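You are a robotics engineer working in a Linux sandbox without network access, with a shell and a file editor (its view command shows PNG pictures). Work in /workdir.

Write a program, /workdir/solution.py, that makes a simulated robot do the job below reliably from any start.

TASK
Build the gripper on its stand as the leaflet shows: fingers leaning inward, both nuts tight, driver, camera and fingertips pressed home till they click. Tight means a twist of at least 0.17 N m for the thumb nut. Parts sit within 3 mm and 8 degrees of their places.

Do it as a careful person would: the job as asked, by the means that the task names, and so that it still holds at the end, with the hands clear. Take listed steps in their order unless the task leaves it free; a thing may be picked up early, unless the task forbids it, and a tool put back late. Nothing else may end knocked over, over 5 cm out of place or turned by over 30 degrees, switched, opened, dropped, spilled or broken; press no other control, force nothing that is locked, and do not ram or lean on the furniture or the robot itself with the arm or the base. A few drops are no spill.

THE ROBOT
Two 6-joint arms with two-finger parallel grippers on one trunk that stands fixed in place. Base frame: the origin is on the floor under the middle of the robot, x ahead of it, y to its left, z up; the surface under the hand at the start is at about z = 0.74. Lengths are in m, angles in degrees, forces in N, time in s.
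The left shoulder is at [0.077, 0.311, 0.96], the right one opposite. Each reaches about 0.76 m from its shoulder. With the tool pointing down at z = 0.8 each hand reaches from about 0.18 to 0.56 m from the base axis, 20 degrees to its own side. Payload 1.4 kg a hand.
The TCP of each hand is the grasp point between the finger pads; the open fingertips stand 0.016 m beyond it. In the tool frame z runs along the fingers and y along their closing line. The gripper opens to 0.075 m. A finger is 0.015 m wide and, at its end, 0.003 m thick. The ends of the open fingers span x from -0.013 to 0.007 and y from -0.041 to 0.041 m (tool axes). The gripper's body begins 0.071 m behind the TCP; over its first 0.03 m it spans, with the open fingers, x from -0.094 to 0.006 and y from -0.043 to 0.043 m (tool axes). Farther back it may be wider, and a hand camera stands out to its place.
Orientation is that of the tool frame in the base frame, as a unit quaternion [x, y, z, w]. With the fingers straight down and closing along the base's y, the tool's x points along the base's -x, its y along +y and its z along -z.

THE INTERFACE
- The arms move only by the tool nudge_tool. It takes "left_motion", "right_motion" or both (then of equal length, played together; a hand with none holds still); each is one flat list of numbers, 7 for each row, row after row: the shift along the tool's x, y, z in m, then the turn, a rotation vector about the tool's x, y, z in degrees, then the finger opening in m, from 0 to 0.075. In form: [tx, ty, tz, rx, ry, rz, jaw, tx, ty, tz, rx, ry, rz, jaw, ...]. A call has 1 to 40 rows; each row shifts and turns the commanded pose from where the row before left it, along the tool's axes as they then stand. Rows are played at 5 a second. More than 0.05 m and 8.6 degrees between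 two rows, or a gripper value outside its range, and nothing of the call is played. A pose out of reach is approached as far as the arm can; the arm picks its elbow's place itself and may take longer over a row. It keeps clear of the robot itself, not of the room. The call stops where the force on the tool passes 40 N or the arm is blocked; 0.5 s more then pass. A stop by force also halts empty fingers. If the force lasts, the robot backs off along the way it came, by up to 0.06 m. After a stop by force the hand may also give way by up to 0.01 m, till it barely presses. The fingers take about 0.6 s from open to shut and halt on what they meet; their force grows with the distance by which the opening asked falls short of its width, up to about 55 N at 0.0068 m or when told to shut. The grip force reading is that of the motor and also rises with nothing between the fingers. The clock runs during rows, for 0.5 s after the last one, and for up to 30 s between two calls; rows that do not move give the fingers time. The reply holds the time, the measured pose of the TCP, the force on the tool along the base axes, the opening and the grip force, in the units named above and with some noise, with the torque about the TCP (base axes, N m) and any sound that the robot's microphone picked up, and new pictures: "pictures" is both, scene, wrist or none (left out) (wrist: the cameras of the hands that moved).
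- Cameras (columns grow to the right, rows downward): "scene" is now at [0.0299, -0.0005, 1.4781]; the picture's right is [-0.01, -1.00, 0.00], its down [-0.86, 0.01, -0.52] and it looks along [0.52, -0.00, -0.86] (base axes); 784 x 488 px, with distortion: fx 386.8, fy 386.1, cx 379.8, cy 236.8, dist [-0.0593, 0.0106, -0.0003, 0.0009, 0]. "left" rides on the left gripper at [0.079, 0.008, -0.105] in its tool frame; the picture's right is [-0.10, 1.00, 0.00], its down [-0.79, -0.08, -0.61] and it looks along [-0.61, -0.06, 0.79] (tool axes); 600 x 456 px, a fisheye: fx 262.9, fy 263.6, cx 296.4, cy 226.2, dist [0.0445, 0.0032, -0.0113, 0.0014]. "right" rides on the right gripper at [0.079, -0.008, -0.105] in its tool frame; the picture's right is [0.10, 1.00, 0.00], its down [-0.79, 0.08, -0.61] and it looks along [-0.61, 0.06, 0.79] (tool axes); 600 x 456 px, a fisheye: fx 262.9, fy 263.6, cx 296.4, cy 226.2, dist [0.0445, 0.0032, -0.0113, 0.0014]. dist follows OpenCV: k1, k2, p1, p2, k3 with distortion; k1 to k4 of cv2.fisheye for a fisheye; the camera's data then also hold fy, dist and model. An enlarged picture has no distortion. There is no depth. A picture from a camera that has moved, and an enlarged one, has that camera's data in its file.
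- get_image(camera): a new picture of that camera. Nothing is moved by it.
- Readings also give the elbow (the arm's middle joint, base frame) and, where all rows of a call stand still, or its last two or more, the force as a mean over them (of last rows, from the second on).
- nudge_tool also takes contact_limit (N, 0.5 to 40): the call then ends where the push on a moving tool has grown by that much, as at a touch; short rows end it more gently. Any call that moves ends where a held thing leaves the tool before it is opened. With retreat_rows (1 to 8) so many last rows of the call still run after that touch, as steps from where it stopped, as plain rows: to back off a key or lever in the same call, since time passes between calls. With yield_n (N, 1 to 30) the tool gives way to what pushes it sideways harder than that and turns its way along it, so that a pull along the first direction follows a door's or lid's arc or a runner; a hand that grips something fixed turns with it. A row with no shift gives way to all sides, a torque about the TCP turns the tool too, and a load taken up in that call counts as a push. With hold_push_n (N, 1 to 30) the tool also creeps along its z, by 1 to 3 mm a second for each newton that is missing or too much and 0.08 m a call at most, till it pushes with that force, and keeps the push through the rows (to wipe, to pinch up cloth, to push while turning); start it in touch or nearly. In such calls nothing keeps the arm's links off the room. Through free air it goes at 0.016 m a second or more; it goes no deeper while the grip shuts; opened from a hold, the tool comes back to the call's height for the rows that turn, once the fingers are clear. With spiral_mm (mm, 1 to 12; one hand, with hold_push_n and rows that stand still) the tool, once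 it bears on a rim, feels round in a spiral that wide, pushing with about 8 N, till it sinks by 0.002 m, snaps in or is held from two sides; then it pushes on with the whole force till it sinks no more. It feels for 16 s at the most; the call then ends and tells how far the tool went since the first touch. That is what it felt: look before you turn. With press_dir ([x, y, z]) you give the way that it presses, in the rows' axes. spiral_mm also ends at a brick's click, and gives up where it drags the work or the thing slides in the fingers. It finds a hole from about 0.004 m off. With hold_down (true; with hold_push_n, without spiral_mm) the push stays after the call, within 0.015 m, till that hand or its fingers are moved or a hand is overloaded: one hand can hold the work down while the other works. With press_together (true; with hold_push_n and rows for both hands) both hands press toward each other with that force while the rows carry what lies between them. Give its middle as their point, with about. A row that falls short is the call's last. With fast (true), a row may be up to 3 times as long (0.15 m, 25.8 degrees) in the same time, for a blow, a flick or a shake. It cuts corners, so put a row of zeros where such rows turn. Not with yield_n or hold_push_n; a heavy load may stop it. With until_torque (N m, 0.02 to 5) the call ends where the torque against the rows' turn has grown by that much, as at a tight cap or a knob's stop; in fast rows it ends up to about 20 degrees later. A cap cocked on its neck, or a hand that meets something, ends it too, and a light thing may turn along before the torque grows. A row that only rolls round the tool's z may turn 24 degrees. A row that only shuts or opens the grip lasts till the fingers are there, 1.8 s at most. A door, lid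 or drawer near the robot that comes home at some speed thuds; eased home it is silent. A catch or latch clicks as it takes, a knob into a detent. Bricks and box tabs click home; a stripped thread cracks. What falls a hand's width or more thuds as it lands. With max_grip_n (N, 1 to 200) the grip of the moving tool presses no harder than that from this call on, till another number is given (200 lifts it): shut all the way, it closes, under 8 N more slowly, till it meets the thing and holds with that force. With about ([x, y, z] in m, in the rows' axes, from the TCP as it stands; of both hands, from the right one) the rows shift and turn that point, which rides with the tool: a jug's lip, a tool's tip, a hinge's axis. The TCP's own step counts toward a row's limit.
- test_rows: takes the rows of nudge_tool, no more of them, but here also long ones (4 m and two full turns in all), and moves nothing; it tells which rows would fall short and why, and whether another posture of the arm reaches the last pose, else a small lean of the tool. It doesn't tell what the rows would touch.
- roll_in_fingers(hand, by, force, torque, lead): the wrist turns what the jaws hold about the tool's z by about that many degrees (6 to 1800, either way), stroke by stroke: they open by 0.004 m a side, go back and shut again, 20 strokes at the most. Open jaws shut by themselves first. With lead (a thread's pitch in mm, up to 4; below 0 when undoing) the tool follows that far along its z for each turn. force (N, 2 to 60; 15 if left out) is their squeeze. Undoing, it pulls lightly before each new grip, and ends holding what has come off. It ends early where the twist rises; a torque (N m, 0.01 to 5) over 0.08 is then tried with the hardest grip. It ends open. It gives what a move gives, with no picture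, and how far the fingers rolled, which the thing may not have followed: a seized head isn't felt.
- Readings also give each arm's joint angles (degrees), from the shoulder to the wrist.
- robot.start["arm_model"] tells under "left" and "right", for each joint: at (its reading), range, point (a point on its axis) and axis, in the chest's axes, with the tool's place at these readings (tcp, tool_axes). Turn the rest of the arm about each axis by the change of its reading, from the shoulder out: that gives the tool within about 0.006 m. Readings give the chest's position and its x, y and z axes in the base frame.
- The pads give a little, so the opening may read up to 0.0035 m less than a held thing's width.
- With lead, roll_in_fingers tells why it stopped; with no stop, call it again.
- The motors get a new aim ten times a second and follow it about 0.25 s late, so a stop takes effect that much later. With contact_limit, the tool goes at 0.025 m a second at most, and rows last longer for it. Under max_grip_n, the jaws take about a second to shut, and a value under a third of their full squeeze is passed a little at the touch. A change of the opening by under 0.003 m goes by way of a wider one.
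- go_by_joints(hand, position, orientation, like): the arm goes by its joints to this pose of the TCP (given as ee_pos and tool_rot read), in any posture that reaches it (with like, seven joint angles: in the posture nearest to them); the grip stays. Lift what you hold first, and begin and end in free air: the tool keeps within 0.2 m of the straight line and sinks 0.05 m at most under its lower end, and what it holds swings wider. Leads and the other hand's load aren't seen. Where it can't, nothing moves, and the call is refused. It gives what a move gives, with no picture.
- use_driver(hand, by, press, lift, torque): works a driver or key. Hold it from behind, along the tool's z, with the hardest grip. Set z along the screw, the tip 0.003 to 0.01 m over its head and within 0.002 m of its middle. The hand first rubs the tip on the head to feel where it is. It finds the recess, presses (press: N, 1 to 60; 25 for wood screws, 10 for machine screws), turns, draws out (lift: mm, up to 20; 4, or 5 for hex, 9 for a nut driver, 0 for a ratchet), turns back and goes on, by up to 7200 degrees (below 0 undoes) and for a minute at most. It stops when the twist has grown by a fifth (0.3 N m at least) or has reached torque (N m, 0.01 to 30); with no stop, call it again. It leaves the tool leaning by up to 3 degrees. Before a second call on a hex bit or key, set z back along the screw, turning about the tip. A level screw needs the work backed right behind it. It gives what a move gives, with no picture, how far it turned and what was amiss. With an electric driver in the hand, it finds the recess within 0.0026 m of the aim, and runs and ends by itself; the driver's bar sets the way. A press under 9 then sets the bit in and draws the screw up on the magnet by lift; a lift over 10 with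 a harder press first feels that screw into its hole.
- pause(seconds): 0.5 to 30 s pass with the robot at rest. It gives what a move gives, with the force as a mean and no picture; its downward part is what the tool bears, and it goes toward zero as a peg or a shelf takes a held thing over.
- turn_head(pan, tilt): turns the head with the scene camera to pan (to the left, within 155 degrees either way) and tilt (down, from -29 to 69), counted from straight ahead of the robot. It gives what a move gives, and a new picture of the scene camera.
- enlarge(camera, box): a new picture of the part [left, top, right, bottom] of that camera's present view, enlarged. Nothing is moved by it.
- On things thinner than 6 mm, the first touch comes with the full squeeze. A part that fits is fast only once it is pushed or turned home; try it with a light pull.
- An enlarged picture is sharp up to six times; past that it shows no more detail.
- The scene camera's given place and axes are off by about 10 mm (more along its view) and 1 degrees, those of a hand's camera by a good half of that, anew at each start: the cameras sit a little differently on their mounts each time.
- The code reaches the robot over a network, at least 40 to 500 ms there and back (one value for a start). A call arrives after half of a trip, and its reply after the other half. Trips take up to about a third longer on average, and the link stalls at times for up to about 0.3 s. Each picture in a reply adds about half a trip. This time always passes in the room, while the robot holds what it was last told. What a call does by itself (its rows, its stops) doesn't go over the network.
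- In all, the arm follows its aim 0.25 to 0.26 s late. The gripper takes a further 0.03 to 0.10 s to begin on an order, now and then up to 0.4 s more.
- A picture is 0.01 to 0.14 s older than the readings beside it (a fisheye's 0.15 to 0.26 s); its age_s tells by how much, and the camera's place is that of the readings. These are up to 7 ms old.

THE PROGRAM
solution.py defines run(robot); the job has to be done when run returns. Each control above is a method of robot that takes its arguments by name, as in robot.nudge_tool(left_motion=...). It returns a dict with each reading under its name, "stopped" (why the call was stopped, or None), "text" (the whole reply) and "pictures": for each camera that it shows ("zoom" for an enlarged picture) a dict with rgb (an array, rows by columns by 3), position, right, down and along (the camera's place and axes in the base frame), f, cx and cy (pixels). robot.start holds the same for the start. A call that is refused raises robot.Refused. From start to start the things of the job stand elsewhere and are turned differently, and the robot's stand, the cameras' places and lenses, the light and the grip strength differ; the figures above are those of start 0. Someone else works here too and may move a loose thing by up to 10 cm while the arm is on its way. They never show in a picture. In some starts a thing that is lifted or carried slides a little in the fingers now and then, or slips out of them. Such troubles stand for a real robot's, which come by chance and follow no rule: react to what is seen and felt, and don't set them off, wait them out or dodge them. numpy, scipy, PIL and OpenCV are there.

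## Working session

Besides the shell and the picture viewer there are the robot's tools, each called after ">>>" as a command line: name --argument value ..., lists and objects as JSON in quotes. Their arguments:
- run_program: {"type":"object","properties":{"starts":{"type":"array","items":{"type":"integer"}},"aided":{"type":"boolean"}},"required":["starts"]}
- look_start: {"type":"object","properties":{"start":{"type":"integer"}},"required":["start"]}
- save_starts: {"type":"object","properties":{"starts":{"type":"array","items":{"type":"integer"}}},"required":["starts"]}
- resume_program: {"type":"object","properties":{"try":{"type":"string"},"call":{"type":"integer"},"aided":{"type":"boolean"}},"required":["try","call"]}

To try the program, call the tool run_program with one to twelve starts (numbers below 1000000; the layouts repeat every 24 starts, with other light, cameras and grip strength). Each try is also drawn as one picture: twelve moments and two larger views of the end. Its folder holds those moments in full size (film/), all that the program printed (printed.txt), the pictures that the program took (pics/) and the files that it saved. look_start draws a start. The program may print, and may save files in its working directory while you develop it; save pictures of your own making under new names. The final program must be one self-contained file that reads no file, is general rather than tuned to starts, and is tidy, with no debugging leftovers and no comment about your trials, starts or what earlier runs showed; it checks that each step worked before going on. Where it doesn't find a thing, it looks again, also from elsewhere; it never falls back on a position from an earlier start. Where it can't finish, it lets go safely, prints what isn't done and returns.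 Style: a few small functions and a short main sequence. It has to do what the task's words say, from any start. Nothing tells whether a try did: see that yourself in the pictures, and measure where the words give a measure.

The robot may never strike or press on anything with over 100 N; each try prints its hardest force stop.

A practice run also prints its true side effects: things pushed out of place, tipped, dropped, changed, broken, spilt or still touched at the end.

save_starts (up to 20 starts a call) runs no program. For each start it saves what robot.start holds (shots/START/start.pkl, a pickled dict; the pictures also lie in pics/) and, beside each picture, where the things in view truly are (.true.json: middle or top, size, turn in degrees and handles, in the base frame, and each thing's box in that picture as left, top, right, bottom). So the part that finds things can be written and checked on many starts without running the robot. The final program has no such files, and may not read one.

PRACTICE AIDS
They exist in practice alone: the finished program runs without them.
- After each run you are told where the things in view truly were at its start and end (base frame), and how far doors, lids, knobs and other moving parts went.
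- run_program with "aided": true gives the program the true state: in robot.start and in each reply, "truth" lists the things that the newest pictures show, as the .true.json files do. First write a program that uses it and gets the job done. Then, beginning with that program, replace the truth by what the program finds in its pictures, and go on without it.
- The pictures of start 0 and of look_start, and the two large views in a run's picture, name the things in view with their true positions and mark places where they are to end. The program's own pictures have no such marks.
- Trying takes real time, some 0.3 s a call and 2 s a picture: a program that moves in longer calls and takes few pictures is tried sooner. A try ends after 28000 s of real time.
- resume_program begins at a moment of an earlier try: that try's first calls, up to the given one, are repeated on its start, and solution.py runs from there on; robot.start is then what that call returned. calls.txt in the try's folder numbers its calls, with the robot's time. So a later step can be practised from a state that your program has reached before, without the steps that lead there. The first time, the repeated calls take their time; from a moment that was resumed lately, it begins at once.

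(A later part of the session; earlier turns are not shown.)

```bash
cd /workdir && ls runs/023_start27/film; sed -n '/^\[3[6-9] /,/^\[48 /p' runs/023_start10/out.txt | grep -vE "fix|held" | cut -c1-220; grep -E "^(4[3-6]) " runs/023_start10/raw.txt | sed -E 's/right_[a-z_ ]*: [^|]*\| //g' | cut -c1-420; cat shots/3/pics/*scene.true.json | head -c 1500
```

```text
00_0s.png
01_29s.png
02_76s.png
03_126s.png
04_188s.png
05_283s.png
06_463s.png
07_658s.png
08_865s.png
09_1019s.png
10_1196s.png
11_1373s.png
[37 72s] put 1 [ 2.38 1.89 17.74] [-0.7 -0.95 -0.56] lag [ 0. 0.2 0.1 -0.6 -0.7 0.3] b 39 F [-0.4 -0.7 2.5] q 0.79
[39 76s] put 1 [-0.36 -0.28 11.27] [0.19 0.08 0.11] lag [ 0.2 0.1 0.1 -0.6 -0.8 0.3] b 39 F [ 0.1 -0.6 1.2] q 0.77
[41 79s] put 2 [ 0.77 -0.09 8.56] [0.07 0.04 0.08] lag [ 0.1 0.1 0.7 -1.1 -0.6 0.6] b 39 F [-1.5 0.5 3. ] q 0.76
[43 84s] put 3 [ 0.49 -0.11 1.4 ] [-0.37 -0.24 -0.59] lag [-0. 0.1 -0.5 0.2 -0. -0.2] b 40 F [ 8.5 -5.9 0.3] q 0.76
[44 88s] >> nudge_tool ['heard: snap']
[44 88s] put 4 [-0.6 -0.93 -1.7 ] [-0.33 -0.14 -0.69] lag [ 0. 0.5 0. 0.5 0.4 -0.2] b 41 F [ 6.1 -4.1 8.6] q 0.76
[45 90s] >> nudge_tool ['heard: pop']
[47 92s] seat driver 0.84 [-0.32 0.2 1.17] [ 0.09 0.07 -0.21] -0.68
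[47 92s] SEAT [-0.02 0.38 1.17] [ 0.11 -0.03 -0.21] lag [-0.1 -0.6 0.4 -0.4 -0. -0.2] b 37 F [ 2.3 -1.7 -3.3] q 0.79
[47 92s] ===== motor True right 10 [ 0. 0. 28.] 32.00 0.01
[51 114s] refit motor [ 0.04 0.03 -0. ] -0.11 0.14 0.86
[51 114s] pick 0 [-1.54 -0.95 56.15] [0.33 0.25 0.35] lag [ 0. 0.3 -0.1 -0.4 -0.3 0.5] b 61 F [-0.1 -1.2 3. ] q 0.84
[52 120s] refit motor [ 0.05 0.02 -0. ] 0.91 0.10 0.87
[52 120s] pick 1 [0.7 1.86 0.23] [-0.15 -0.03 -0.48] lag [-0. 0.2 0.3 -0.7 -0.3 0.5] b 65 F [ 0.5 -0.8 3. ] q 0.86
[53 122s] refit motor [ 0.02 -0. 0. ] 1.33 -0.01 0.76
[53 122s] hold [-0.91 0. -0.16 -0.43 0.33 -1.44]
[56 131s] put 0 [-1.49 2.84 26.46] [0.91 0.11 0.7 ] lag [ 0.1 0.1 0.3 -0.7 -0.7 0.7] b 54 F [-2.8 -2. 0.8] q 0.83
[58 136s] put 1 [-0.39 -1.03 14.16] [-0.02 0.43 -0.35] lag [-0.1 -0. 0.2 -0.6 -0.3 0.3] b 53 F [-8. -3.3 -0.7] q 0.82
[60 140s] put 1 [ 1. -0.07 14.75] [ 0.29 -0.25 0.3 ] lag [ 0.1 -0. 0.1 -0.4 -0.7 0.7] b 54 F [ 1. -1. 1.5] q 0.83
[62 144s] put 1 [ 0.01 0.06 16.16] [ 0.4 -0.26 0.22] lag [ 0.2 0.4 -0.4 -0.1 -0.9 0.8] b 54 F [ 0.2 -0.2 1.4] q 0.83
[64 146s] put 2 [ 0.53 -0.1 10.68] [-0.26 -0.23 -0.23] lag [ 0. 0.4 -0.1 -0.2 -0.4 0.5] b 55 F [-0.4 -0.7 2.2] q 0.82
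[65 149s] put 2 [0.59 0.06 6.79] [-0.25 -0.23 -0.31] lag [ 0. 0.4 -0.3 -0.1 -0.5 0.3] b 55 F [-0.5 -0.4 0.7] q 0.82
[67 151s] put 2 [-0.34 -0.15 0.54] [-0.55 -0.06 -0.27] lag [ 0. 0.6 -0.4 -0.2 -0.5 0.4] b 56 F [6.9 3. 6.3] q 0.74
[69 156s] seat motor 0.87 [ 0.32 -0.26 0.2 ] [ 0.07 -0.21 0.05] -0.15
[69 156s] SEAT [-0.37 -0.17 0.2 ] [-0.22 0.03 0.05] lag [ 0. -0.5 0.2 0.1 -0.5 0.3] b 48 F [ 2.1 0.2 -2.8] q 0.77
[69 156s] ===== channel True right 25 [ 0. 0. 11.] 55.70 1.12
[70 165s] refit channel [0.03 0. 0. ] -0.05 -0.10 0.91
[70 165s] pick 0 [-2.4 -0.46 35.89] [0.1 0.21 0.54] lag [ 0.1 0.4 -0.2 -0.3 -0.5 0.5] b 30 F [0.8 1.4 1.8] q 0.91
[71 168s] refit channel [0.03 0.01 0. ] -0.03 -0.08 0.87
[71 168s] pick 1 [2.05 0.72 0.15] [ 0.2 -0.49 0.04] lag [ 0.1 0.9 -1.1 0.3 -0.5 0.6] b 33 F [ 0.3 -0.5 3.1] q 0.87
[72 171s] refit channel [0.03 0.03 0. ] -0.04 -0.09 0.88
[72 171s] pick 1 [ 0.13 0.02 -0.73] [ 0.09 0.05 -0.01] lag [ 0.2 0.4 -0.1 -0.3 -0.7 0.4] b 33 F [0.3 0.7 1.8] q 0.87
[73 174s] refit channel [0.18 0.21 0. ] 0.08 -0.24 0.85
[73 174s] hold [-1.83 0.11 -2.22 -0.01 -0.11 -0.1 ]
[76 183s] put 0 [-3.73 1.42 49.34] [0.14 0.65 0.76] lag [ 0. 0.2 -0. -0.9 -0.2 0.6] b 58 F [-0.7 -0.6 0.4] q 0.82
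[78 187s] put 1 [ 1.73 -1.03 37.83] [ 0.1 -0.27 -0.35] lag [-0. 0.2 -0.4 -0.2 -0.3 0.4] b 60 F [-0.1 -0.9 0.8] q 0.86
[80 191s] put 1 [-1.59 -0.18 38.94] [0.28 0.33 0.31] lag [ 0.1 0.1 -0.1 -0.7 -0.5 0.5] b 60 F [-3.7 -2.1 -0.2] q 0.89
[82 195s] put 1 [ 1.63 -0.51 39.76] [-0.01 -0.04 0.11] lag [ 0.1 -0.1 0.4 -0.9 -0.5 0.6] b 59 F [-1.7 -0.7 -0.2] q 0.89
[84 199s] put 1 [-1.52 -0.73 36.03] [-0.1 0.3 0.12] lag [ 0.2 0. -0.2 -0.8 -0.5 1. ] b 60 F [5.7 0. 1.1] q 0.87
[86 203s] put 1 [ 1.7 1.06 40.77] [-0.37 -0.15 0.03] lag [ 0.1 -0.2 0.7 -1. -0.6 0.7] b 59 F [ 0.7 -2.1 -0.1] q 0.85
[88 207s] put 1 [-0.87 -0.14 38.59] [ 0.46 0.08 -0.35] lag [-0.1 0.1 -0.1 -0.6 -0.1 0.3] b 60 F [ 2.5 -0.6 -0.1] q 0.88
[90 210s] put 2 [-0.17 0.26 33.3 ] [-0.22 0.2 -0.2 ] lag [-0. -0.2 0.6 -1.3 -0.2 0.2] b 60 F [-3.3 -1.5 -0.1] q 0.88
[91 213s] put 2 [-0.1 -0.07 25.13] [-0.36 0.26 -0.2 ] lag [-0. -0.1 0.7 -1.4 -0.1 0.2] b 61 F [-2.8 -0.5 -0.5] q 0.88
[92 215s] put 2 [-0.35 -1.17 17.14] [-0.35 0.27 -0.19] lag [ 0.1 -0. 0.6 -1.4 -0.1 0.3] b 62 F [ 0. -1.5 0.3] q 0.88
[93 217s] put 2 [-0.25 -1.49 7.67] [-0.43 0.26 -0.36] lag [ 0.1 -0.1 0.4 -1. 0. 0.2] b 63 F [-5.9 -1.8 -1.3] q 0.88
[95 219s] put 2 [-0.23 -0.12 0.65] [-0.19 0.25 -0.31] lag [ 0.2 0. 0.5 -1.4 -0.2 0.2] b 64 F [2. 0.2 3.4] q 0.82
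[97 224s] seat channel 0.82 [-0.35 -0.16 0.17] [-0.32 0.01 -0.21] 0.04
[97 224s] SEAT [-0.03 0.39 0.17] [ 0.13 0.29 -0.21] lag [ 0. -0.7 0.5 -0. -0.3 0.2] b 61 F [ 0.4 -0.8 -3.2] q 0.83
[97 224s] ===== pinion True right 0 [ 0. 0. 19.] 13.10 0.92
[98 235s] refit pinion [-0.12 0.02 -0. ] -0.41 0.54 0.81
[98 235s] pick 0 [-1.39 -0.26 64.39] [0.49 0.03 0.96] lag [ 0.1 0.3 -0.2 -0.2 -0.4 0.6] b 57 F [-1. -3.9 1.3] q 0.88
[99 238s] refit pinion [ 0.03 0. -0. ] -0.11 0.40 0.80
[99 238s] pick 1 [ 1.59 1.66 -1.01] [ 0.37 -0.23 0.23] lag [ 0.1 0.1 0.3 -0.4 -0.8 0.7] b 62 F [-0.9 -2.7 1.4] q 0.83
[100 242s] refit pinion [ 0.02 0.01 -0. ] 0.29 0.56 0.83
[100 242s] pick 1 [-1.94 -0.21 -0.98] [-0.28 0.35 -0.49] lag [ 0. 0.3 -0.2 -0.3 -0.4 0.5] b 62 F [-0.8 -2.7 1.8] q 0.85
[101 245s] refit pinion [ 0.02 0.01 -0. ] 0.03 0.51 0.83
[101 245s] pick 1 [-0.12 -2.49 0.42] [-0.22 -0.05 0.05] lag [ 0.3 0.4 -0.2 -0.2 -0.5 0.9] b 62 F [ 0.1 -0.5 3. ] q 0.85
[102 247s] refit pinion [-0.22 0.44 -0. ] -0.12 0.44 0.83
[102 247s] hold [ 1.15 0.07 0.15 -0.41 0.29 0.13]
[105 257s] seat motor 0.77 [0.02 0.06 0. ] [0.01 0. 0.01] -0.05
[105 257s] put 0 [-4.33 0.39 25.63] [0.54 0.48 1.08] lag [ 0.1 0.5 -0.8 0.1 -0.4 0.8] b 52 F [5.4 1.6 0.7] q 0.78
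[107 262s] seat motor 0.76 [-0.03 -0.03 0. ] [ 0.05 -0.02 -0. ] -0.04
[107 262s] put 1 [ 2.17 1.61 19.81] [-0.06 -0.19 0.34] lag [ 0.1 0.3 -0.3 -0.2 -0.4 0.7] b 52 F [1.1 0.3 1.4] q 0.77
[109 266s] seat motor 0.86 [-0. -0.03 0. ] [-0.04 -0.05 -0.01] -0.08
[109 266s] put 1 [ 0.12 -0.9 17.58] [0.15 0.13 0.36] lag [ 0.1 0.2 0. -0.5 -0.5 0.8] b 52 F [-3.8 -2.2 1. ] q 0.77
[111 269s] seat motor 0.75 [-0.14 0.01 -0. ] [-0.05 -0.09 0. ] 0.03
[111 269s] put 2 [ 0.22 -0.18 11.08] [-0.06 0.05 0.1 ] lag [-0. 0. 0.4 -0.8 -0.1 0.5] b 54 F [-0.9 -1.4 2.4] q 0.78
[112 272s] put 2 [-0.02 -0.04 2.41] [-0.17 -0.01 0.11] lag [ 0. 0.3 0.1 -0.7 -0.2 0.8] b 55 F [-0.2 -0.4 2.3] q 0.78
[114 273s] seat motor 0.00 [0. 0. 0.] [0. 0. 0.] 0.00
[114 273s] put 2 [ 0.08 -0.09 -0.2 ] [-0.21 -0.05 0.28] lag [ 0. 0.4 -0. -0.6 -0.1 0.8] b 55 F [ 0.5 -0.3 4.2] q 0.78
[116 278s] seat pinion 0.89 [-0.08 0.17 0.17] [-0.15 0.35 0.45] -0.03
[116 278s] SEAT [0.19 0.02 0.17] [0.38 0.03 0.45] lag [ 0.1 -0.3 -0.2 0.4 -0.2 0.4] b 52 F [ 4.9 1.7 -1.9] q 0.77
[116 278s] ===== slider True right 32 [ 0. 0. 23.] 12.00 1.56
[118 290s] refit slider [0.04 0.13 0. ] 0.26 -0.03 0.90
[118 290s] pick 0 [-2.14 0.74 42.08] [-0.39 0.34 0.31] lag [-0. 0.3 -0.3 -0.3 -0.3 0.5] b 32 F [-8.7 -9.6 0.7] q 0.85
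[119 294s] refit slider [0.02 0.06 0. ] 0.06 -0.08 0.86
[119 294s] pick 1 [-0.01 -1. -1.94] [ 0.44 -0.04 0.05] lag [ 0.1 0.2 -0.1 -0.5 -0.4 0.7] b 36 F [-8. -9.4 1.9] q 0.83
[120 297s] refit slider [-0.03 -0.05 0. ] -0.19 -0.17 0.87
[120 297s] pick 1 [ 1.06 -0.4 2.3 ] [ 0.26 -0.2 0.26] lag [ 0.1 0.1 0.2 -0.7 -0.5 0.8] b 36 F [-7.8 -8.3 1.4] q 0.83
[121 300s] refit slider [0.01 0.12 0. ] 0.01 -0.15 0.84
[121 300s] pick 1 [-0.4 1.76 -0.38] [-0.23 -0. 0.05] lag [-0. 0.3 0. -0.7 -0.3 0.6] b 37 F [1.4 0.8 1.6] q 0.83
[122 302s] refit slider [-0.49 0.48 0. ] 0.01 -0.25 0.83
[122 302s] hold [-0.37 0.14 -1.75 -0.25 0.01 -0.03]
[125 313s] put 0 [-2.63 0.23 45.12] [0.8 0.36 1.15] lag [ 0. 0.6 -0.4 -0.6 -0.6 0.5] b 84 F [ 1. -1.4 2.7] q 0.73
[127 317s] put 1 [-1.06 0.68 11.76] [-0.46 0.13 -0.24] lag [ 0. 0.5 -0.4 -0.5 -0.5 0.6] b 88 F [1.6 0.2 1.8] q 0.74
[129 321s] put 1 [ 0.7 -0.01 13.27] [-0.19 -0.25 -0.11] lag [ 0.1 0.3 -0.1 -0.6 -0.5 0.5] b 88 F [ 1. -0.1 1.7] q 0.76
[131 324s] put 2 [-0.48 0.58 6.51] [-0.3 -0.08 -0.3 ] lag [ 0. 0.3 -0.3 -0.3 -0.4 0.5] b 88 F [-4.3 -2.1 0.3] q 0.75
[133 327s] put 2 [0.14 0.61 0.36] [-0.31 0.03 -0.39] lag [-0. 0.3 0.2 -1. -0. 0.2] b 89 F [0.1 0.4 7.5] q 0.75
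[135 332s] seat slider 0.91 [-0.7 -0.03 0.65] [ 0.17 -0.17 -0.32] -0.06
[135 332s] SEAT [0.25 0.65 0.65] [-0.23 -0.08 -0.32] lag [-0. -0.4 -0. 0.3 -0. 0.2] b 86 F [ 0.3 0.5 -3.9] q 0.69
[135 332s] ===== slider True left 39 [ 0. 0. 23.] 12.00 2.02
[137 345s] refit slider [0.61 0.72 0. ] 0.12 -0.38 0.93
[137 345s] pick 0 [-3.78 -1.79 31.55] [0.32 0.69 0.17] lag [ 0.1 0.1 0.1 -0.8 -0.7 0.2] b 109 F [-1.1 -1.7 2.3] q 0.72
[138 349s] refit slider [ 0.07 -0.1 0. ] -0.26 -0.08 0.84
[138 349s] pick 1 [ 2.43 1.58 -0.48] [ 0.03 -0.4 0.31] lag [ 0.2 0.5 -0.1 -0.2 -0.7 0.5] b 110 F [ 0.7 -1. 3.2] q 0.83
[139 353s] refit slider [-0.03 0.04 0. ] 0.13 -0.06 0.85
[139 353s] pick 1 [ 0.91 1.22 -0.43] [ 0.29 0.05 -0.09] lag [ 0.1 0.1 0.5 -1. -0.8 0.2] b 110 F [ 0.9 -1.3 4.2] q 0.83
[140 355s] refit slider [-0.27 0.18 -0. ] -0.67 0.08 0.83
[140 355s] hold [-0.4 -0.06 -0.48 0.38 0.16 0.48]
[143 365s] put 0 [-4.82 4.21 41.12] [0.6 0.75 0.15] lag [-0. 0. 0.1 -0.7 -0.4 0.1] b 46 F [ 0.7 -1.3 0.7] q 0.75
[145 370s] put 1 [ 4.04 -3.73 18.77] [ 0.07 -1.18 0.32] lag [ 0.1 0.1 0.5 -1. -0.6 0.6] b 49 F [-0.8 -1.2 2.2] q 0.74
[147 374s] put 1 [-0.36 0.13 12.36] [-0.19 0.15 -0.38] lag [-0. 0.3 0. -0.6 -0.2 0.2] b 50 F [-0.8 -2.1 2.2] q 0.71
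[149 377s] put 2 [-0.79 0.22 7.5 ] [-0.01 0.01 -0.47] lag [ 0. 0.2 0.4 -0.9 -0.1 -0.2] b 51 F [-1. 1.2 2.5] q 0.70
[151 380s] put 2 [0.65 0.72 0.41] [ 0.44 -0.34 -0.3 ] lag [ 0. 0.6 -0.2 -0.2 -0.3 -0.3] b 51 F [ 2. -2.3 5.7] q 0.71
[153 384s] seat slider 0.93 [ 0.14 -0.19 0.6 ] [-0.43 0.04 -0.17] 0.33
[153 384s] SEAT [0.03 0.23 0.6 ] [ 0.28 -0.33 -0.17] lag [-0.1 -0.2 -0.3 0.3 -0.2 -0.4] b 47 F [ 7.5 -8.4 -0.4] q 0.69
[153 384s] ===== cover True right 0 [18. 0. 9.] 56.00 1.56
[155 401s] refit cover [-0.03 -0.09 -0. ] -0.05 0.10 0.97
[155 401s] pick 0 [ 0.13 0.52 18.6 ] [ 0.33 -0.01 0.56] lag [ 0. 0.3 -0. -0.3 -0.4 0.7] b 87 F [1.1 0.2 2.2] q 0.86
[156 404s] refit cover [-0.02 -0.03 -0. ] -0.01 0.02 0.97
[156 404s] pick 1 [-0.65 0.23 0.04] [0.02 0.13 0.26] lag [-0. 0.2 0. -0.5 -0.5 0.6] b 88 F [0.8 0.2 2.3] q 0.85
[157 407s] refit cover [-0.18 -0.54 -0. ] -0.12 0.13 0.96
[157 407s] hold [-0.25 -0.03 -0.69 -0.2 -0.05 0.18]
[160 419s] put 0 [-3.4 -0.59 42.41] [-2.92 1.68 0.44] lag [ 0.1 0. 0.4 -0.7 -0.3 0.8] b 55 F [ 0.6 -0.5 0.6] q 0.82
[162 424s] put 1 [ 1.58 0.29 24.18] [-0.35 -0.26 0.19] lag [ 0.1 0.2 0.2 -0.7 -0.4 0.7] b 60 F [ 0. -0.7 1.5] q 0.85
[164 428s] put 1 [-1.14 0.25 23.37] [ 0.93 -0.17 -0.16] lag [ 0.3 0.4 -0.1 -0.7 -0.7 0.7] b 61 F [ 4.1 -1. 5.1] q 0.81
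[166 432s] put 1 [-0.55 0.3 21.45] [-0.08 0.23 0.01] lag [ 0.1 0.4 -0.6 0. -0.3 0.6] b 60 F [-7.6 -2.3 -0.3] q 0.87
[168 435s] put 2 [ 0.66 0.39 16.44] [-0.09 0.02 0.03] lag [ 0.1 0. 0.2 -0.7 -0.2 0.4] b 61 F [ 0.3 -0.1 1. ] q 0.86
[169 439s] put 2 [ 1.13 -1.25 6.44] [-0.14 0.13 -0.13] lag [ 0.2 -0.1 0.5 -0.9 -0.3 0.6] b 62 F [-3.9 -1.2 1.9] q 0.86
[171 441s] put 2 [0.53 0.1 5.52] [-0.09 0.03 -0.04] lag [ 0.2 0.5 0.8 -1.8 -0.6 0.7] b 62 F [ 1.5 -1.6 13.4] q 0.75
[173 447s] put 3 [0.66 0.42 6.34] [ 0.08 -0.19 -0.01] lag [ 0.1 0.5 0.3 -1. -0.4 0.6] b 63 F [-7.3 -3.6 8.8] q 0.85
[175 453s] put 3 [0.66 0.42 6.39] [ 0.04 -0.38 -0. ] lag [ 0.1 0.7 -0.1 -0.6 -0.6 0.6] b 63 F [-8.8 -2.4 5.6] q 0.86
[178 460s] put 1 [ 0.76 -0.48 22.13] [-0.19 0.11 0.17] lag [ 0.1 -0.2 0.5 -0.9 -0.3 0.8] b 60 F [-0.2 0.3 2.1] q 0.85
[180 464s] put 1 [ 1.33 1.09 23.98] [-0.08 -0.55 -0. ] lag [-0.1 0.1 0.1 -0.3 -0.2 0.6] b 61 F [-0.3 -0.6 2. ] q 0.85
[182 469s] put 1 [-0.67 -0.06 23.84] [ 0.12 0.22 -0.13] lag [ 0. 0.2 0.1 -0.6 -0.2 0.5] b 60 F [-1.4 -1.9 2.2] q 0.84
[184 472s] put 2 [ 0.23 -0.03 17.24] [ 0.15 0.2 -0.12] lag [ 0.1 -0.1 0.5 -0.8 -0.4 0.6] b 61 F [-1.2 -0.7 1.5] q 0.83
[185 475s] put 2 [ 0.56 -0.87 7.84] [ 0.1 0.05 -0.13] lag [ 0.2 -0. 0.4 -0.7 -0.4 0.6] b 62 F [-1.2 -0.3 1.7] q 0.83
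[187 477s] put 2 [0.42 0.16 3.45] [ 2.16 -0.74 -0.19] lag [ 0.1 0.3 0.6 -1.1 -0.4 0.5] b 63 F [ 4.7 0. 10.7] q 0.81
[189 483s] put 3 [ 0.32 -0.1 0.39] [ 0.05 -0.14 -0.09] lag [ 0.1 0.2 -0.2 -0. -0.3 0.6] b 62 F [-4.5 -2.7 -1.1] q 0.85
[191 488s] seat cover 0.94 [-0.03 0.31 0.22] [-0.03 0.08 -0.09] -0.01
[191 488s] SEAT [ 0.3 -0.06 0.22] [ 0.09 0.01 -0.09] lag [ 0.2 -0.8 0.5 0. -0.3 0.5] b 59 F [ 0. -0.5 -3.2] q 0.81
[191 488s] ===== nut True right 10 [ 0. 0. 12.5] 23.70 0.00
[192 497s] refit nut [ 0.01 -0.1 -0. ] -0.26 0.83 0.88
[192 497s] pick 0 [ 0.91 -0.53 32.08] [ 0.5 -0.03 0.79] lag [ 0.3 0.2 0. -0.3 -0.9 1. ] b 88 F [-0.2 -1.6 2.6] q 0.84
[193 500s] refit nut [ 0.11 0.03 -0. ] 0.23 0.69 0.88
[193 500s] pick 1 [-1.82 1.08 -0.58] [ 0.17 0.19 -0.11] lag [ 0.1 0.3 -0.1 -0.2 -0.6 0.5] b 90 F [ 0. -0.1 3. ] q 0.86
[194 504s] refit nut [ 0.02 -0.02 -0. ] 0.14 0.82 0.88
[194 504s] pick 1 [-0.06 0.34 -0.8 ] [-0.05 -0.09 -0.2 ] lag [ 0.2 0.2 0.1 -0.4 -0.8 0.7] b 91 F [-0.2 -0.9 2.4] q 0.85
[195 506s] refit nut [-0.09 -0.07 -0. ] 0.12 0.86 0.91
[195 506s] hold [ 0.05 -0.11 -1.24 -0.21 0.15 -0.19]
[198 515s] put 0 [-2.78 1.06 23.98] [0.81 0.25 0.57] lag [ 0.1 0.2 -0.3 -0.1 -0.7 0.6] b 57 F [-5.1 -2.9 -0.9] q 0.72
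[200 520s] put 1 [ 1.71 0.31 18.57] [-0.23 0.14 -0.01] lag [ 0. -0. 0.6 -0.7 -0.5 0.6] b 56 F [0.3 0. 1.9] q 0.74
[202 524s] put 1 [-0.4 0.27 12.92] [-0.27 -0.21 0.05] lag [-0. 0.3 -0.3 -0.1 -0.4 0.6] b 58 F [3.5 0.1 1. ] q 0.76
[204 526s] put 2 [-0.4 0.13 9.98] [-0.24 0.02 0.05] lag [ 0.1 0.4 -0.1 -0.3 -0.2 0.5] b 58 F [-5.2 -1.2 -0.2] q 0.71
[206 529s] put 2 [-0.25 0.34 6.11] [-0.16 -0.09 0.01] lag [-0.1 0.4 -0.1 -0.3 -0.3 0.5] b 59 F [1. 0.8 1.5] q 0.74
[208 533s] seat nut 0.77 [ 0.19 -0.33 -0.57] [0.3 0.17 0.01] -0.03
[208 533s] SEAT [-0.37 -0.1 5.83] [ 0.08 -0.34 0.01] lag [-0.1 0. -0.4 0.4 -0.2 0.4] b 56 F [-3.5 -1.8 -1.6] q 0.82
[212 549s] seat nut 0.73 [ 0.37 -0.15 -0.16] [-0.1 0.02 0. ] 0.50
[212 549s] NUT 6.24 [ 1.05 -0.02 -2.76] right 18 10
[218 583s] seat nut 0.81 [ 0.45 -0.13 0.08] [-0.03 0.04 0.01] -0.10
[218 583s] NUT 5.32 [2.46 1.17 1.06] right 18 10
[224 616s] seat nut 0.80 [ 0.28 -0.14 0. ] [-0.06 -0.07 0.01] 0.48
[224 616s] NUT 4.33 [1.31 1.56 0.22] right 18 10
[230 650s] seat nut 0.83 [ 0.41 -0.11 0.09] [-0.02 0.4 -0. ] -0.20
[230 650s] NUT 3.41 [1.45 2.71 0.78] right 18 10
[236 683s] seat nut 0.83 [ 0.43 -0.11 0.06] [-0.03 0.38 -0.01] -0.26
[236 683s] NUT 2.47 [0.73 0.84 0.66] right 18 10
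[242 717s] seat nut 0.85 [ 0.46 -0.12 0.12] [0.04 0.42 0.01] -0.33
[242 717s] NUT 1.59 [1.09 1.21 1.05] right 18 10
[248 751s] seat nut 0.87 [ 0.42 -0.1 0.04] [-0.07 0.35 -0.01] -0.31
[248 751s] NUT 0.63 [-0.06 2.08 1.64] right 18 10
[251 765s] seat nut 0.86 [ 0.4 -0.09 0.02] [-0.01 0.5 -0.02] -0.28
[251 765s] NUT 0.25 [1.51 2.27 2.14] right 18 10
[253 773s] seat nut 0.88 [ 0.48 -0.15 0.21] [-0.2 0.39 0.03] -0.15
[253 773s] NUT 0.26 [0.36 0.85 1.26] right 18 10
[255 781s] seat nut 0.82 [ 0.41 -0.11 0.16] [-0.06 0.4 0.02] -0.31
[255 781s] NUT 0.22 [1.99 1.19 1.16] right 18 10
[257 788s] >> nudge_tool ['stopped in row 9 (right hand): the torque grew by the amount asked; the commanded pose is now the measured one']
[257 788s] TIGHT True [-0.08 -0.04 -0.06] -18.22
[262 799s] seat nut 0.85 [ 0.39 -0.09 0.03] [-0.09 0.44 -0.03] -0.20
[262 799s] NUT 0.25 [1.27 2.73 0.97] right 18 10
[264 804s] >> nudge_tool ['stopped in row 5 (right hand): the torque grew by the amount asked; the commanded pose is now the measured one']
[264 804s] TIGHT True [ 0.14 -0.33 -0.01] -6.42
[265 807s] ===== nut True left 39 [ 0. 0. 12.5] 23.70 3.22
[269 826s] refit nut [-0.03 -0.25 -0. ] -0.24 0.46 0.97
[269 826s] pick 0 [-4.39 2.89 27.49] [0.41 0.54 1.17] lag [-0.2 1.2 -2.3 1. -0.6 0.3] b 24 F [-2.9 1.6 2.8] q 0.79
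[270 830s] refit nut [ 0.03 -0.26 0. ] -0.40 -0.22 0.87
[270 830s] pick 1 [3.87 0.81 6.13] [-0.21 -0.92 0.36] lag [-0.1 1.5 -2.9 1.7 -0.7 0.4] b 22 F [-11.7 4.7 2.2] q 0.80
[271 833s] refit nut [ 0.09 -0.06 0. ] -0.25 -0.35 0.83
[271 833s] pick 1 [-0.63 0.28 -4.39] [-0.2 0.17 0.03] lag [-0.2 1.3 -2.8 1.4 -0.3 0.5] b 21 F [ 7.9 -3.7 3.5] q 0.81
[272 837s] refit nut [ 0.25 -0.27 0. ] -0.39 -0.28 0.81
[272 837s] pick 1 [-2.05 -0.06 -2.27] [0.16 0.36 0.35] lag [-0.2 0.9 -2.1 0.9 -0.4 0.3] b 22 F [-0.4 0. 0.9] q 0.81
[273 839s] refit nut [ 3.73 -4.01 0. ] -0.09 -1.59 0.72
[273 839s] hold [-3.01 -0.18 2.08 0.24 0.23 -0.15]
[277 851s] put 0 [-7.1 6.53 24.21] [-0.8 -0.39 0.83] lag [-0.4 0.5 -0.7 -0.3 -0.4 0.2] b 63 F [ 0.1 -0.1 2.1] q 0.75
[279 856s] put 1 [ 0.86 -0.85 15.46] [ 0.37 -0.11 0.21] lag [-0. 0.7 -1.1 -0.1 -0.8 0.5] b 60 F [-0.4 -0.2 2. ] q 0.74
[281 860s] put 1 [ 0.65 -0.77 15.85] [-0.31 -0.12 -0.35] lag [-0.2 0.6 -1. 0. -0.5 0.4] b 60 F [-0.8 -0.2 3. ] q 0.71
[283 865s] put 1 [-1.54 -0.82 11.88] [ 0.1 0.27 -0.03] lag [-0.1 0.6 -1.4 0.1 -0.7 0.4] b 60 F [-4.9 1.9 -1.1] q 0.73
[285 869s] put 1 [-0.48 1.03 16.59] [-0.1 0.12 0.13] lag [-0.3 0.7 -1.4 0. -0.5 0.4] b 59 F [ 1.1 -1.5 1.7] q 0.73
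[287 873s] put 2 [ 0.51 -0.63 9.6 ] [-0.5 -0.06 -0.17] lag [-0.3 0.7 -0.9 -0.3 -0.4 0.5] b 60 F [ 0. -1.2 3.2] q 0.70
[289 876s] put 2 [ 0.31 -0.55 7.72] [-0.48 -0.12 -0.18] lag [-0.3 0.8 -1.3 -0.1 0.2 0.3] b 61 F [ 1.5 -0.9 1.6] q 0.74
[291 880s] seat nut 0.88 [ 0.08 -0.27 -0.06] [ 0.1 -0.06 0.01] -0.38
[291 880s] SEAT [-0.19 -0.22 6.34] [ 0. -0.12 0.01] lag [-0.1 0.3 -1.8 1.3 0.2 0.3] b 58 F [ 1.4 0.1 -2.5] q 0.70
[296 905s] seat nut 0.77 [ 0.4 -0.11 0.24] [ 0.36 -0.32 0.01] -0.06
[296 905s] NUT 6.64 [0.01 1.41 1.06] right 10 11
[297 909s] END pics 154 real 819.96 cpu 110.42
43 enlarge {'camera': 'left', 'box': [183, 89, 395, 301]} 2.47 times; it has an f, cx and cy of its own
44 nudge_tool {'left_motion': 6} time: 87.8 | left_ee_pos: [0.4839, -0.0592, 0.8035] | left_tool_rot: [0.676, 0.672, -0.218, 0.211] | left_ft_force: [6.1, -4.1, 8.6] | left_wrist_torque: [0.44, 0.14, -0.17] | left_width: 0.0389 | left_gripper_force: 53.3 | left_joint angles: [35.1, 59.7, 0.0, 57.8, 40.9, 61.4, -49.6] | left_elbow: [0.2631, 0.1568, 1.0931] | left joints allow a turn about the tool's z of: [60.0, -170.
45 nudge_tool {'left_motion': 4} time: 89.5 | left_ee_pos: [0.4842, -0.0603, 0.8064] | left_tool_rot: [0.676, 0.671, -0.219, 0.213] | left_ft_force: [-6.7, 3.7, -0.4] | left_wrist_torque: [-0.03, -0.05, -0.06] | left_width: 0.0389 | left_gripper_force: 52.6 | left_joint angles: [35.1, 59.5, 0.0, 57.6, 41.1, 61.3, -49.6] | left_elbow: [0.2621, 0.158, 1.0941] | left joints allow a turn about the tool's z of: [60.0, -17
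46 nudge_tool {'left_motion': 8} time: 92.3 | left_ee_pos: [0.4857, -0.0595, 0.829] | left_tool_rot: [0.675, 0.672, -0.219, 0.211] | left_ft_force: [2.3, -1.7, -3.3] | left_mean force: [1.98, -1.66, -2.76] | left_wrist_torque: [-0.01, 0.0, -0.01] | left_width: 0.0527 | left_gripper_force: 0.1 | left_joint angles: [35.0, 58.6, 0.0, 53.9, 45.9, 61.3, -49.6] | left_elbow: [0.2609, 0.159, 1.098] | left joints allow a tur
{"time_s": 0.0, "things": [{"name": "gear motor", "centre": [0.606, 0.063, 0.772], "size": [0.032, 0.032, 0.064], "yaw": -32.0, "tilt": 0, "foot_top_z": [0.74, 0.804], "box": [293, 141, 311, 167]}, {"name": "guide channel", "centre": [0.358, 0.288, 0.748], "size": [0.15, 0.056, 0.016], "yaw": 128.0, "tilt": 0, "foot_top_z": [0.74, 0.756], "box": [154, 243, 238, 319]}, {"name": "pinion", "centre": [0.588, -0.254, 0.751], "size": [0.023, 0.024, 0.022], "yaw": 10.0, "tilt": 0, "foot_top_z": [0.74, 0.762]}, {"name": "slotted cover", "centre": [0.314, -0.319, 0.744], "size": [0.15, 0.056, 0.008], "yaw": 70.0, "tilt": 0, "foot_top_z": [0.74, 0.748], "box": [472, 231, 551, 271]}, {"name": "toothed slider", "centre": [0.483, 0.087, 0.757], "size": [0.056, 0.041, 0.035], "yaw": -76.0, "tilt": 0, "foot_top_z": [0.74, 0.775], "box": [281, 193, 313, 216]}, {"name": "gripper finger", "centre": [0.412, -0.392, 0.774], "size": [0.03, 0.026, 0.068], "yaw": -149.0, "tilt": 0, "foot_top_z": [0.74, 0.807], "box": [524, 181, 541, 209]}, {"name": "toothed slider", "centre": [0.49, 0.368, 0.757], "size": [0.056, 0.041, 0.035], "yaw": -171.0, "tilt": 0, "foot_top_z": [0.74, 0.775], "box": [149, 211, 172, 242]}, {"name": "gripper finger", "centre": [0.404, -0.247, 0.774], "size": [0.03, 0.026, 0.068], "yaw": -37.0, "tilt": 0, "foot_top_z": [0.74, 0.807], "box": [457, 201, 474, 224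]}, {"name": "motor driver", "centre": [0.343, 0.151, 0.756], "size": [0.016, 0.04, 0.033], "yaw": -64.0, "tilt": 0, "foo
```

View /workdir/runs/023_start27/film.png

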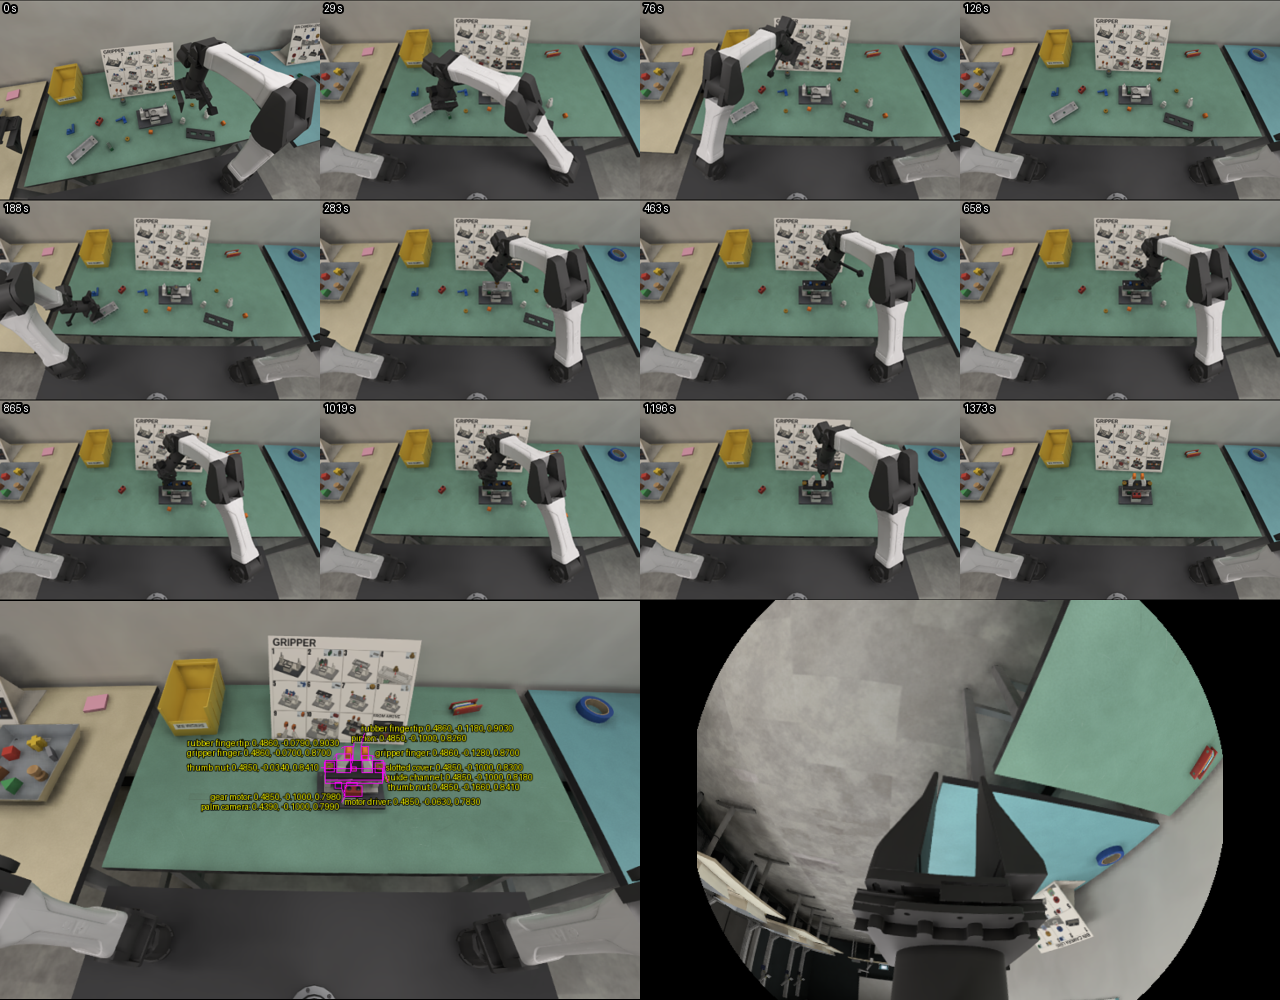

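```bash
cd /workdir && cat > rng.sh <<'EOF'
#!/bin/bash
# rng.sh run from to pattern
awk -v a=$2 -v b=$3 '{n=substr($1,2)+0} n>=a && n<=b' runs/$1/out.txt | grep -E "${4:-.}" | sed -E 's/ lag \[[^]]*\]//; s/^\[([0-9]+) [0-9]+s\]/\1/; s/ q 0.*//; s/([0-9]\.[0-9])[0-9]( |\])/\1\2/g; s/\[ /[/g; s/ \]/]/g' | cut -c1-${W:-150} | head -${N:-60}
EOF
chmod +x rng.sh; grep "===== fingertip\|===== camera" runs/023_start26/out.txt runs/023_start8/out.txt | cut -c1-110; a=$(grep -m1 "===== fingertip" runs/023_start26/out.txt | sed -E 's/^\[([0-9]+).*/\1/'); N=75 ./rng.sh 023_start26 $a $((a+50)) "put|seat|hold|>>"
```

```text
runs/023_start26/out.txt:[412 1240s] ===== fingertip True right 32 [ 0. 0. 14.] 15.00 1.98
runs/023_start26/out.txt:[463 1352s] ===== fingertip True right 39 [ 0. 0. 14.] 15.00 2.74
runs/023_start26/out.txt:[503 1445s] ===== camera True left 39 [ 0. 0. 20.] 44.00 2.66
runs/023_start8/out.txt:[405 1181s] ===== fingertip True right 25 [ 0. 0. 14.] 15.00 1.36
runs/023_start8/out.txt:[438 1259s] ===== fingertip True right 39 [ 0. 0. 14.] 21.00 2.85
runs/023_start8/out.txt:[486 1363s] ===== camera True left 39 [ 0. 0. 20.] 44.00 2.53
412 seat finger 0.9 [-0.7 -0.8 -0.0] [-0.0 0.2 0.2] 0.25
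416 hold [-0.6 0.0 1.6 -0.1 0.4 -0.1]
419 seat finger 0.8 [-0.8 -0.3 -0.] [-0.1 -0.7 -0.2] -0.65
419 put 0 [-1.2 0.3 26.8] [0.9 0.3 0.9] b 52 F [0.2 -0.7 2.6]
421 seat finger 0.7 [0.0 -0.2 0.] [-0.2 -0.0 -0.2] -0.68
421 put 1 [-1.3 0.4 13.1] [0.2 -0.2 0.2] b 56 F [3.3 2.2 2.]
423 seat finger 0.7 [0.0 -0.0 0.0] [-0.1 -0.0 -0.0] -0.53
423 put 1 [0.2 1.0 17.9] [-0.1 -0.2 0.0] b 54 F [-2.3 -2.3 1.7]
425 seat finger 0.7 [0.0 -0.0 0.0] [-0.0 -0.0 -0.0] -0.54
425 put 1 [-0.0 -0.0 17.7] [0.0 -0.0 0.1] b 54 F [1.4 0.5 3.1]
427 seat finger 0.7 [0.1 -0.0 0.0] [-0.1 -0.2 -0.0] -0.53
427 put 2 [0.4 0.7 11.4] [0.2 -0.6 0.2] b 55 F [-0.5 -0.9 3.6]
429 seat finger 0.5 [0.3 -0.3 -0.0] [1.0 -1.1 0.3] -0.23
429 put 2 [3.0 -0.5 10.4] [1.8 -0.8 -0.0] b 56 F [-0.5 -0.2 3.8]
431 seat finger 0.7 [-0.7 -0.0 0.0] [-0.6 -1.4 -0.3] -0.93
431 put 3 [0.6 0.3 6.9] [0.8 -2.2 -0.1] b 56 F [-4.1 -4.6 -1.]
433 seat finger 0.4 [0.0 -0.0 0.] [-0.1 -1.1 0.1] -0.22
433 put 2 [4.9 -0.0 5.8] [0.0 -1.7 -0.2] b 54 F [-6.7 -6.8 1.]
435 seat finger 0.3 [-0.5 0.2 0.] [0.0 0.5 0.1] 0.44
435 put 3 [5.9 0.1 5.6] [-0.3 -1.6 -0.4] b 53 F [-5.8 -4.4 0.3]
437 seat finger 0.3 [0.0 0.2 0.0] [-0.4 -0.6 -0.0] 0.00
437 put 3 [5.4 -1.0 5.7] [-0.5 -1.7 -0.6] b 54 F [-6. -5.2 0.]
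440 seat finger 0.1 [0.2 -0.0 -0.] [0.1 -0.0 -0.0] -0.11
440 put 1 [6.6 0.9 18.7] [-0.1 -1.4 0.2] b 50 F [4.8 4.6 6.7]
442 seat finger 0.1 [2.7 0.3 0.0] [-0.4 1.2 -0.0] -0.04
442 put 1 [0.2 1.2 19.7] [-0.2 -0.2 -0.0] b 50 F [0.7 3.5 8.3]
444 seat finger 0.1 [-0.1 -0.2 -0.0] [0.1 -0.0 -0.0] -0.19
444 put 2 [8.0 -1.0 17.6] [-0.8 -2.1 -0.4] b 51 F [-1.8 0.1 10.6]
446 seat finger 0.1 [-1.7 -0.1 -0.] [0.4 -1.0 -0.1] -0.04
446 put 3 [7.7 -4.8 17.6] [-1.0 -1.9 -1.0] b 51 F [4.8 4.7 9.]
448 seat finger 0.1 [0.3 -0.0 -0.] [0.0 -0.3 0.3] -0.08
448 put 3 [6.0 -5.2 17.6] [-1.2 -1.4 -1.1] b 50 F [3.8 3.1 6.6]
451 seat finger 0.1 [2.2 0.2 0.0] [-0.8 1. 0.2] 0.06
451 put 1 [1.3 2.0 17.4] [-0.1 -0.2 0.2] b 50 F [1.1 3.4 9.8]
453 seat finger 0.2 [-0.1 -0.1 -0.] [0.0 -0.0 0.0] -0.20
453 put 1 [1.8 -2.0 17.3] [-0.3 -0.2 -0.2] b 50 F [1.5 3.8 10.7]
455 seat finger 0.2 [2.3 0.2 0.0] [-0.5 1.0 0.0] -0.12
455 put 1 [1.0 0.5 17.0] [-0.0 0.0 -0.1] b 50 F [3.5 4.3 11.]
457 seat finger 0.1 [2.2 -0.2 -0.] [0.1 0.5 -0.0] -0.19
457 put 2 [6.1 -0.2 16.2] [-0.2 -1.5 -0.2] b 51 F [-0.2 3. 13.6]
459 seat finger 0.6 [2.8 -0.2 -0.] [0.3 0.5 0.7] -0.44
459 put 3 [-0.0 0.4 4.1] [0.2 1.0 -1.6] b 52 F [-2.6 -1.5 -0.3]
460 >> nudge_tool ['heard: snap']
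460 put 4 [2.3 -0.1 -2.2] [-0.0 -0.5 -0.6] b 56 F [1.9 4. 12.2]
```

```bash
cd /workdir && grep -E "^(29[57]) " runs/023_start10/raw.txt | sed -E 's/left_[a-z_ ]*: [^|]*\| //g; s/chest.*//' | cut -c1-700; grep -h "NUT\|TIGHT" runs/023_start8/out.txt | sed -E 's/^\[([0-9]+) [0-9]+s\]/\1/' | cut -c1-70 | tail -16; grep -h TIGHT runs/023_start2[67]/out.txt; N=12 ./rng.sh 023_start27 44 53 "pick|refit|===|TROU";  grep -E "^(51) " runs/023_start27/raw.txt | grep -oE "left_width[^|]*\|[^|]*"
```

```text
295 nudge_tool {'right_motion': 8} time: 905.0 | right_ee_pos: [0.4859, -0.0319, 0.8673] | right_tool_rot: [0.914, -0.392, -0.094, -0.045] | right_ft_force: [7.9, 4.3, 0.0] | right_wrist_torque: [0.0, 0.06, 0.06] | right_width: 0.0364 | right_gripper_force: 0.1 | right_joint angles: [33.1, 61.2, 0.0, 36.7, 83.8, 78.2, -100.7] | right_elbow: [0.2699, -0.1629, 1.087] | right joints allow a turn about the tool's z of: [10.0, -10.0] | 
297 nudge_tool {'right_motion': 24, 'max_grip_n': 12} time: 909.0 | right_ee_pos: [0.4872, -0.0333, 0.8725] | right_tool_rot: [0.878, -0.468, -0.084, -0.054] | right_ft_force: [-6.3, -3.6, -1.3] | right_wrist_torque: [0.05, -0.07, -0.06] | right_width: 0.0047 | right_gripper_force: 0.0 | right_joint angles: [33.2, 60.0, 0.0, 37.8, 81.4, 78.6, -90.7] | right_elbow: [0.268, -0.1639, 1.0919] | right joints allow a turn about the tool's z of: [10.0, -20.0] | 
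304 NUT 5.23 [-4.69 0.88 -2.84] left 25 8
310 NUT 4.49 [-4.16 4.01 -2.08] left 25 8
316 NUT 3.81 [-4.24 3.6 -2.43] left 25 8
322 NUT 3.10 [-2.71 2.72 -1.81] left 25 8
328 NUT 2.37 [-4.06 3.31 -1.78] left 25 8
334 NUT 1.71 [-4.54 4.06 -2.97] left 25 8
340 NUT 0.97 [-3.66 2.5 -2.11] left 25 8
346 NUT 0.31 [-4.7 3.61 -1.96] left 25 8
348 NUT 0.16 [-3.23 3.61 -2.14] left 25 8
350 TIGHT False [ 0.06 -0.07 0.14] -55.10
352 NUT 0.04 [-3.73 2.08 -2.05] left 25 8
354 TIGHT False [0.32 0.3 0.22] -54.60
356 NUT -0.05 [-4.15 2.56 -2.5 ] left 25 8
358 TIGHT True [ 0.14 0.31 -0.16] -21.60
363 NUT -0.06 [0.78 0.51 0.53] left 25 8
365 TIGHT True [ 0.11 0.07 -0.12] -5.77
[270 739s] TIGHT False [-0.07 -0.17 0.07] -62.97
[274 753s] TIGHT True [ 0.05 0. -0.01] -46.03
[281 771s] TIGHT True [ 0.12 -0.17 -0.23] -2.47
[347 1061s] TIGHT False [0.25 0.19 0.12] -70.31
[351 1074s] TIGHT True [ 0.13 0.01 -0.01] -40.97
[358 1089s] TIGHT True [ 0.06 0.05 -0.21] -4.64
[247 698s] TIGHT True [ 0.03 -0.14 -0.06] -24.82
[254 711s] TIGHT True [ 0.01 -0.02 -0.11] -7.01
[340 1030s] TIGHT True [-0.05 -0.05 0.06] -14.78
[351 1059s] TIGHT True [ 0.23 -0.41 -0.34] -2.36
47 refit motor [-1.0 -0.4 -0.] 1.5 0.6 0.81
47 pick 0 [-22.3 2.3 49.8] [0.0 0.8 -0.9] b 10 F [-1.8 -0.4 1.2]
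48 refit motor [0.3 0.1 -0.] 3.1 0.5 0.79
48 pick 1 [-17.4 0.9 -3.1] [0.2 0.7 -2.9] b 10 F [4.3 -2.2 -2.6]
49 refit motor [0.1 -0. -0.] 4.6 0.6 0.81
49 pick 1 [-8.9 -0.4 5.5] [-0.1 -1.7 -4.9] b 10 F [-3.8 1.6 2.]
50 refit motor [0.2 -0.0 -0.] 3.9 0.4 0.78
50 pick 1 [-18.4 -0.8 -5.9] [0.0 0.9 -3.8] b 10 F [4.4 -2.6 -3.5]
52 TROUBLE the grip missed the motor
left_width: 0.0 | left_gripper_force: 40.4 
```

```bash
cd /workdir && cat t12.py lib.py | cut -c1-260; python - <<'EOF'
import json,glob
for s in range(24):
    L=[t for f in glob.glob(f'/workdir/shots/{s}/pics/*.true.json') for t in json.load(open(f))['things'] if t['name']=='leaflet']
    print(s,L and (L[0]['centre'],L[0]['yaw']),end='; ')
EOF
```

```text
exec(open('lib.py').read())
LAY=pickle.load(open('tmp/layouts24.pkl','rb'))
class R: pass
ST=[("driver",-37,0,25.6,0,9.3),("motor",0,0,25.6,0,12.4),("channel",0,0,70.1,0,36),("pinion",0,0,75.2,0,15),("slider",35.1,0,75.2,0,10.6),("slider",-35.1,0,75.2,180,10.6),("cover",0,0,85.7,0,24.4),("nut",66,0,93.6,0,12.4),("nut",-66,0,93.6,0,12.4),("finger",3
def alike(kind,T): return [T@flat(0,0,0,a) for a in range(0,360,PERIOD[kind] or 15)]
for s in eval(sys.argv[1]):
    r=R();r.start=pickle.load(open(f'shots/{s}/start.pkl','rb'));b=Bench(r);b.things=[Thing(*x) for x in LAY[s]];S=b.things[0].frame;line=[];t0=time.time()
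    if s>=12: b.things=[t for t in b.things if t.kind!='leaflet']
    for kind,x,y,z,yaw,entry in ST:
        G=S@flat(x*MM,y*MM,z*MM,yaw);best=None
        for th in [t for t in b.things if t.kind==kind and t.loose]:
            src=Site(b.arms,GRASPS[kind],[th.frame],b.besides(th),.016,.04,.4);tg=Site(b.arms,GRASPS[kind],alike(kind,G),b.besides(th),.006,entry*MM+.015)
            m=direct_move(src,tg)
            c=m.cost if m else 99
            if best is None or c<best[0]: best=(c,th,m,src,tg)
        if best is None: line.append(kind[:4]+':none');continue
        c,th,m,src,tg=best
        if m: line.append(f'{kind[:2]}{kind[-1]}:{m.arm.hand[0]}{m.grasp.pitch}/{c:.1f}')
        else: line.append(f'{kind[:2]}{kind[-1]}:RELAY({src.cost.min():.1f},{tg.cost.min():.1f})')
        th.frame=G;th.loose=False
    print(s,(S[:2,3]*1000).round(),' '.join(line),f'{time.time()-t0:.1f}s',flush=True)
import json,os,pickle,sys,time,glob
for _f in sorted(glob.glob('/workdir/src/[a-y]_*.py')): exec(compile(open(_f).read(),_f,'exec'))
np.set_printoptions(precision=2,suppress=True,linewidth=200)
D=np.radians(1)
_s=open('/workdir/pm.py').read();exec(_s[_s.index('def draw'):_s.index('def tool_of')])
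def truthpose(t):
    n=t['name'].split()[-1];T=flat(*t['centre'],t['yaw'])@pose(-BODY[n].middle);T[2,3]=t['foot_top_z'][0];return n,T
def loadpic(f):
    j=json.load(open(f[:-4]+'.json'));j['rgb']=cv2.imread(f)[...,::-1];return j
def widefix(view,things,camera,own,n=40,sd=(.02,3)):
    best=None
    for st in np.random.default_rng(1).normal(size=(n,6))*np.linspace(0,1.5,n)[:,None]:
        d=np.r_[[sd[0]]*3,[sd[1]*D]*3];k=view.focal[0]/263
        f=Fit([view],lambda x:[scene_of(things,nudged(camera,x))+own],d*2,12*k,40*min(k,3),st*d)
        if best is None or f.quality>best.quality: best=f
        if best.quality>.62: break
    return best.quality,nudged(camera,best.x)
0 []; 1 []; 2 []; 3 []; 4 []; 5 []; 6 []; 7 []; 8 []; 9 []; 10 []; 11 []; 12 []; 13 []; 14 []; 15 []; 16 []; 17 []; 18 []; 19 []; 20 []; 21 []; 22 []; 23 []; 
```

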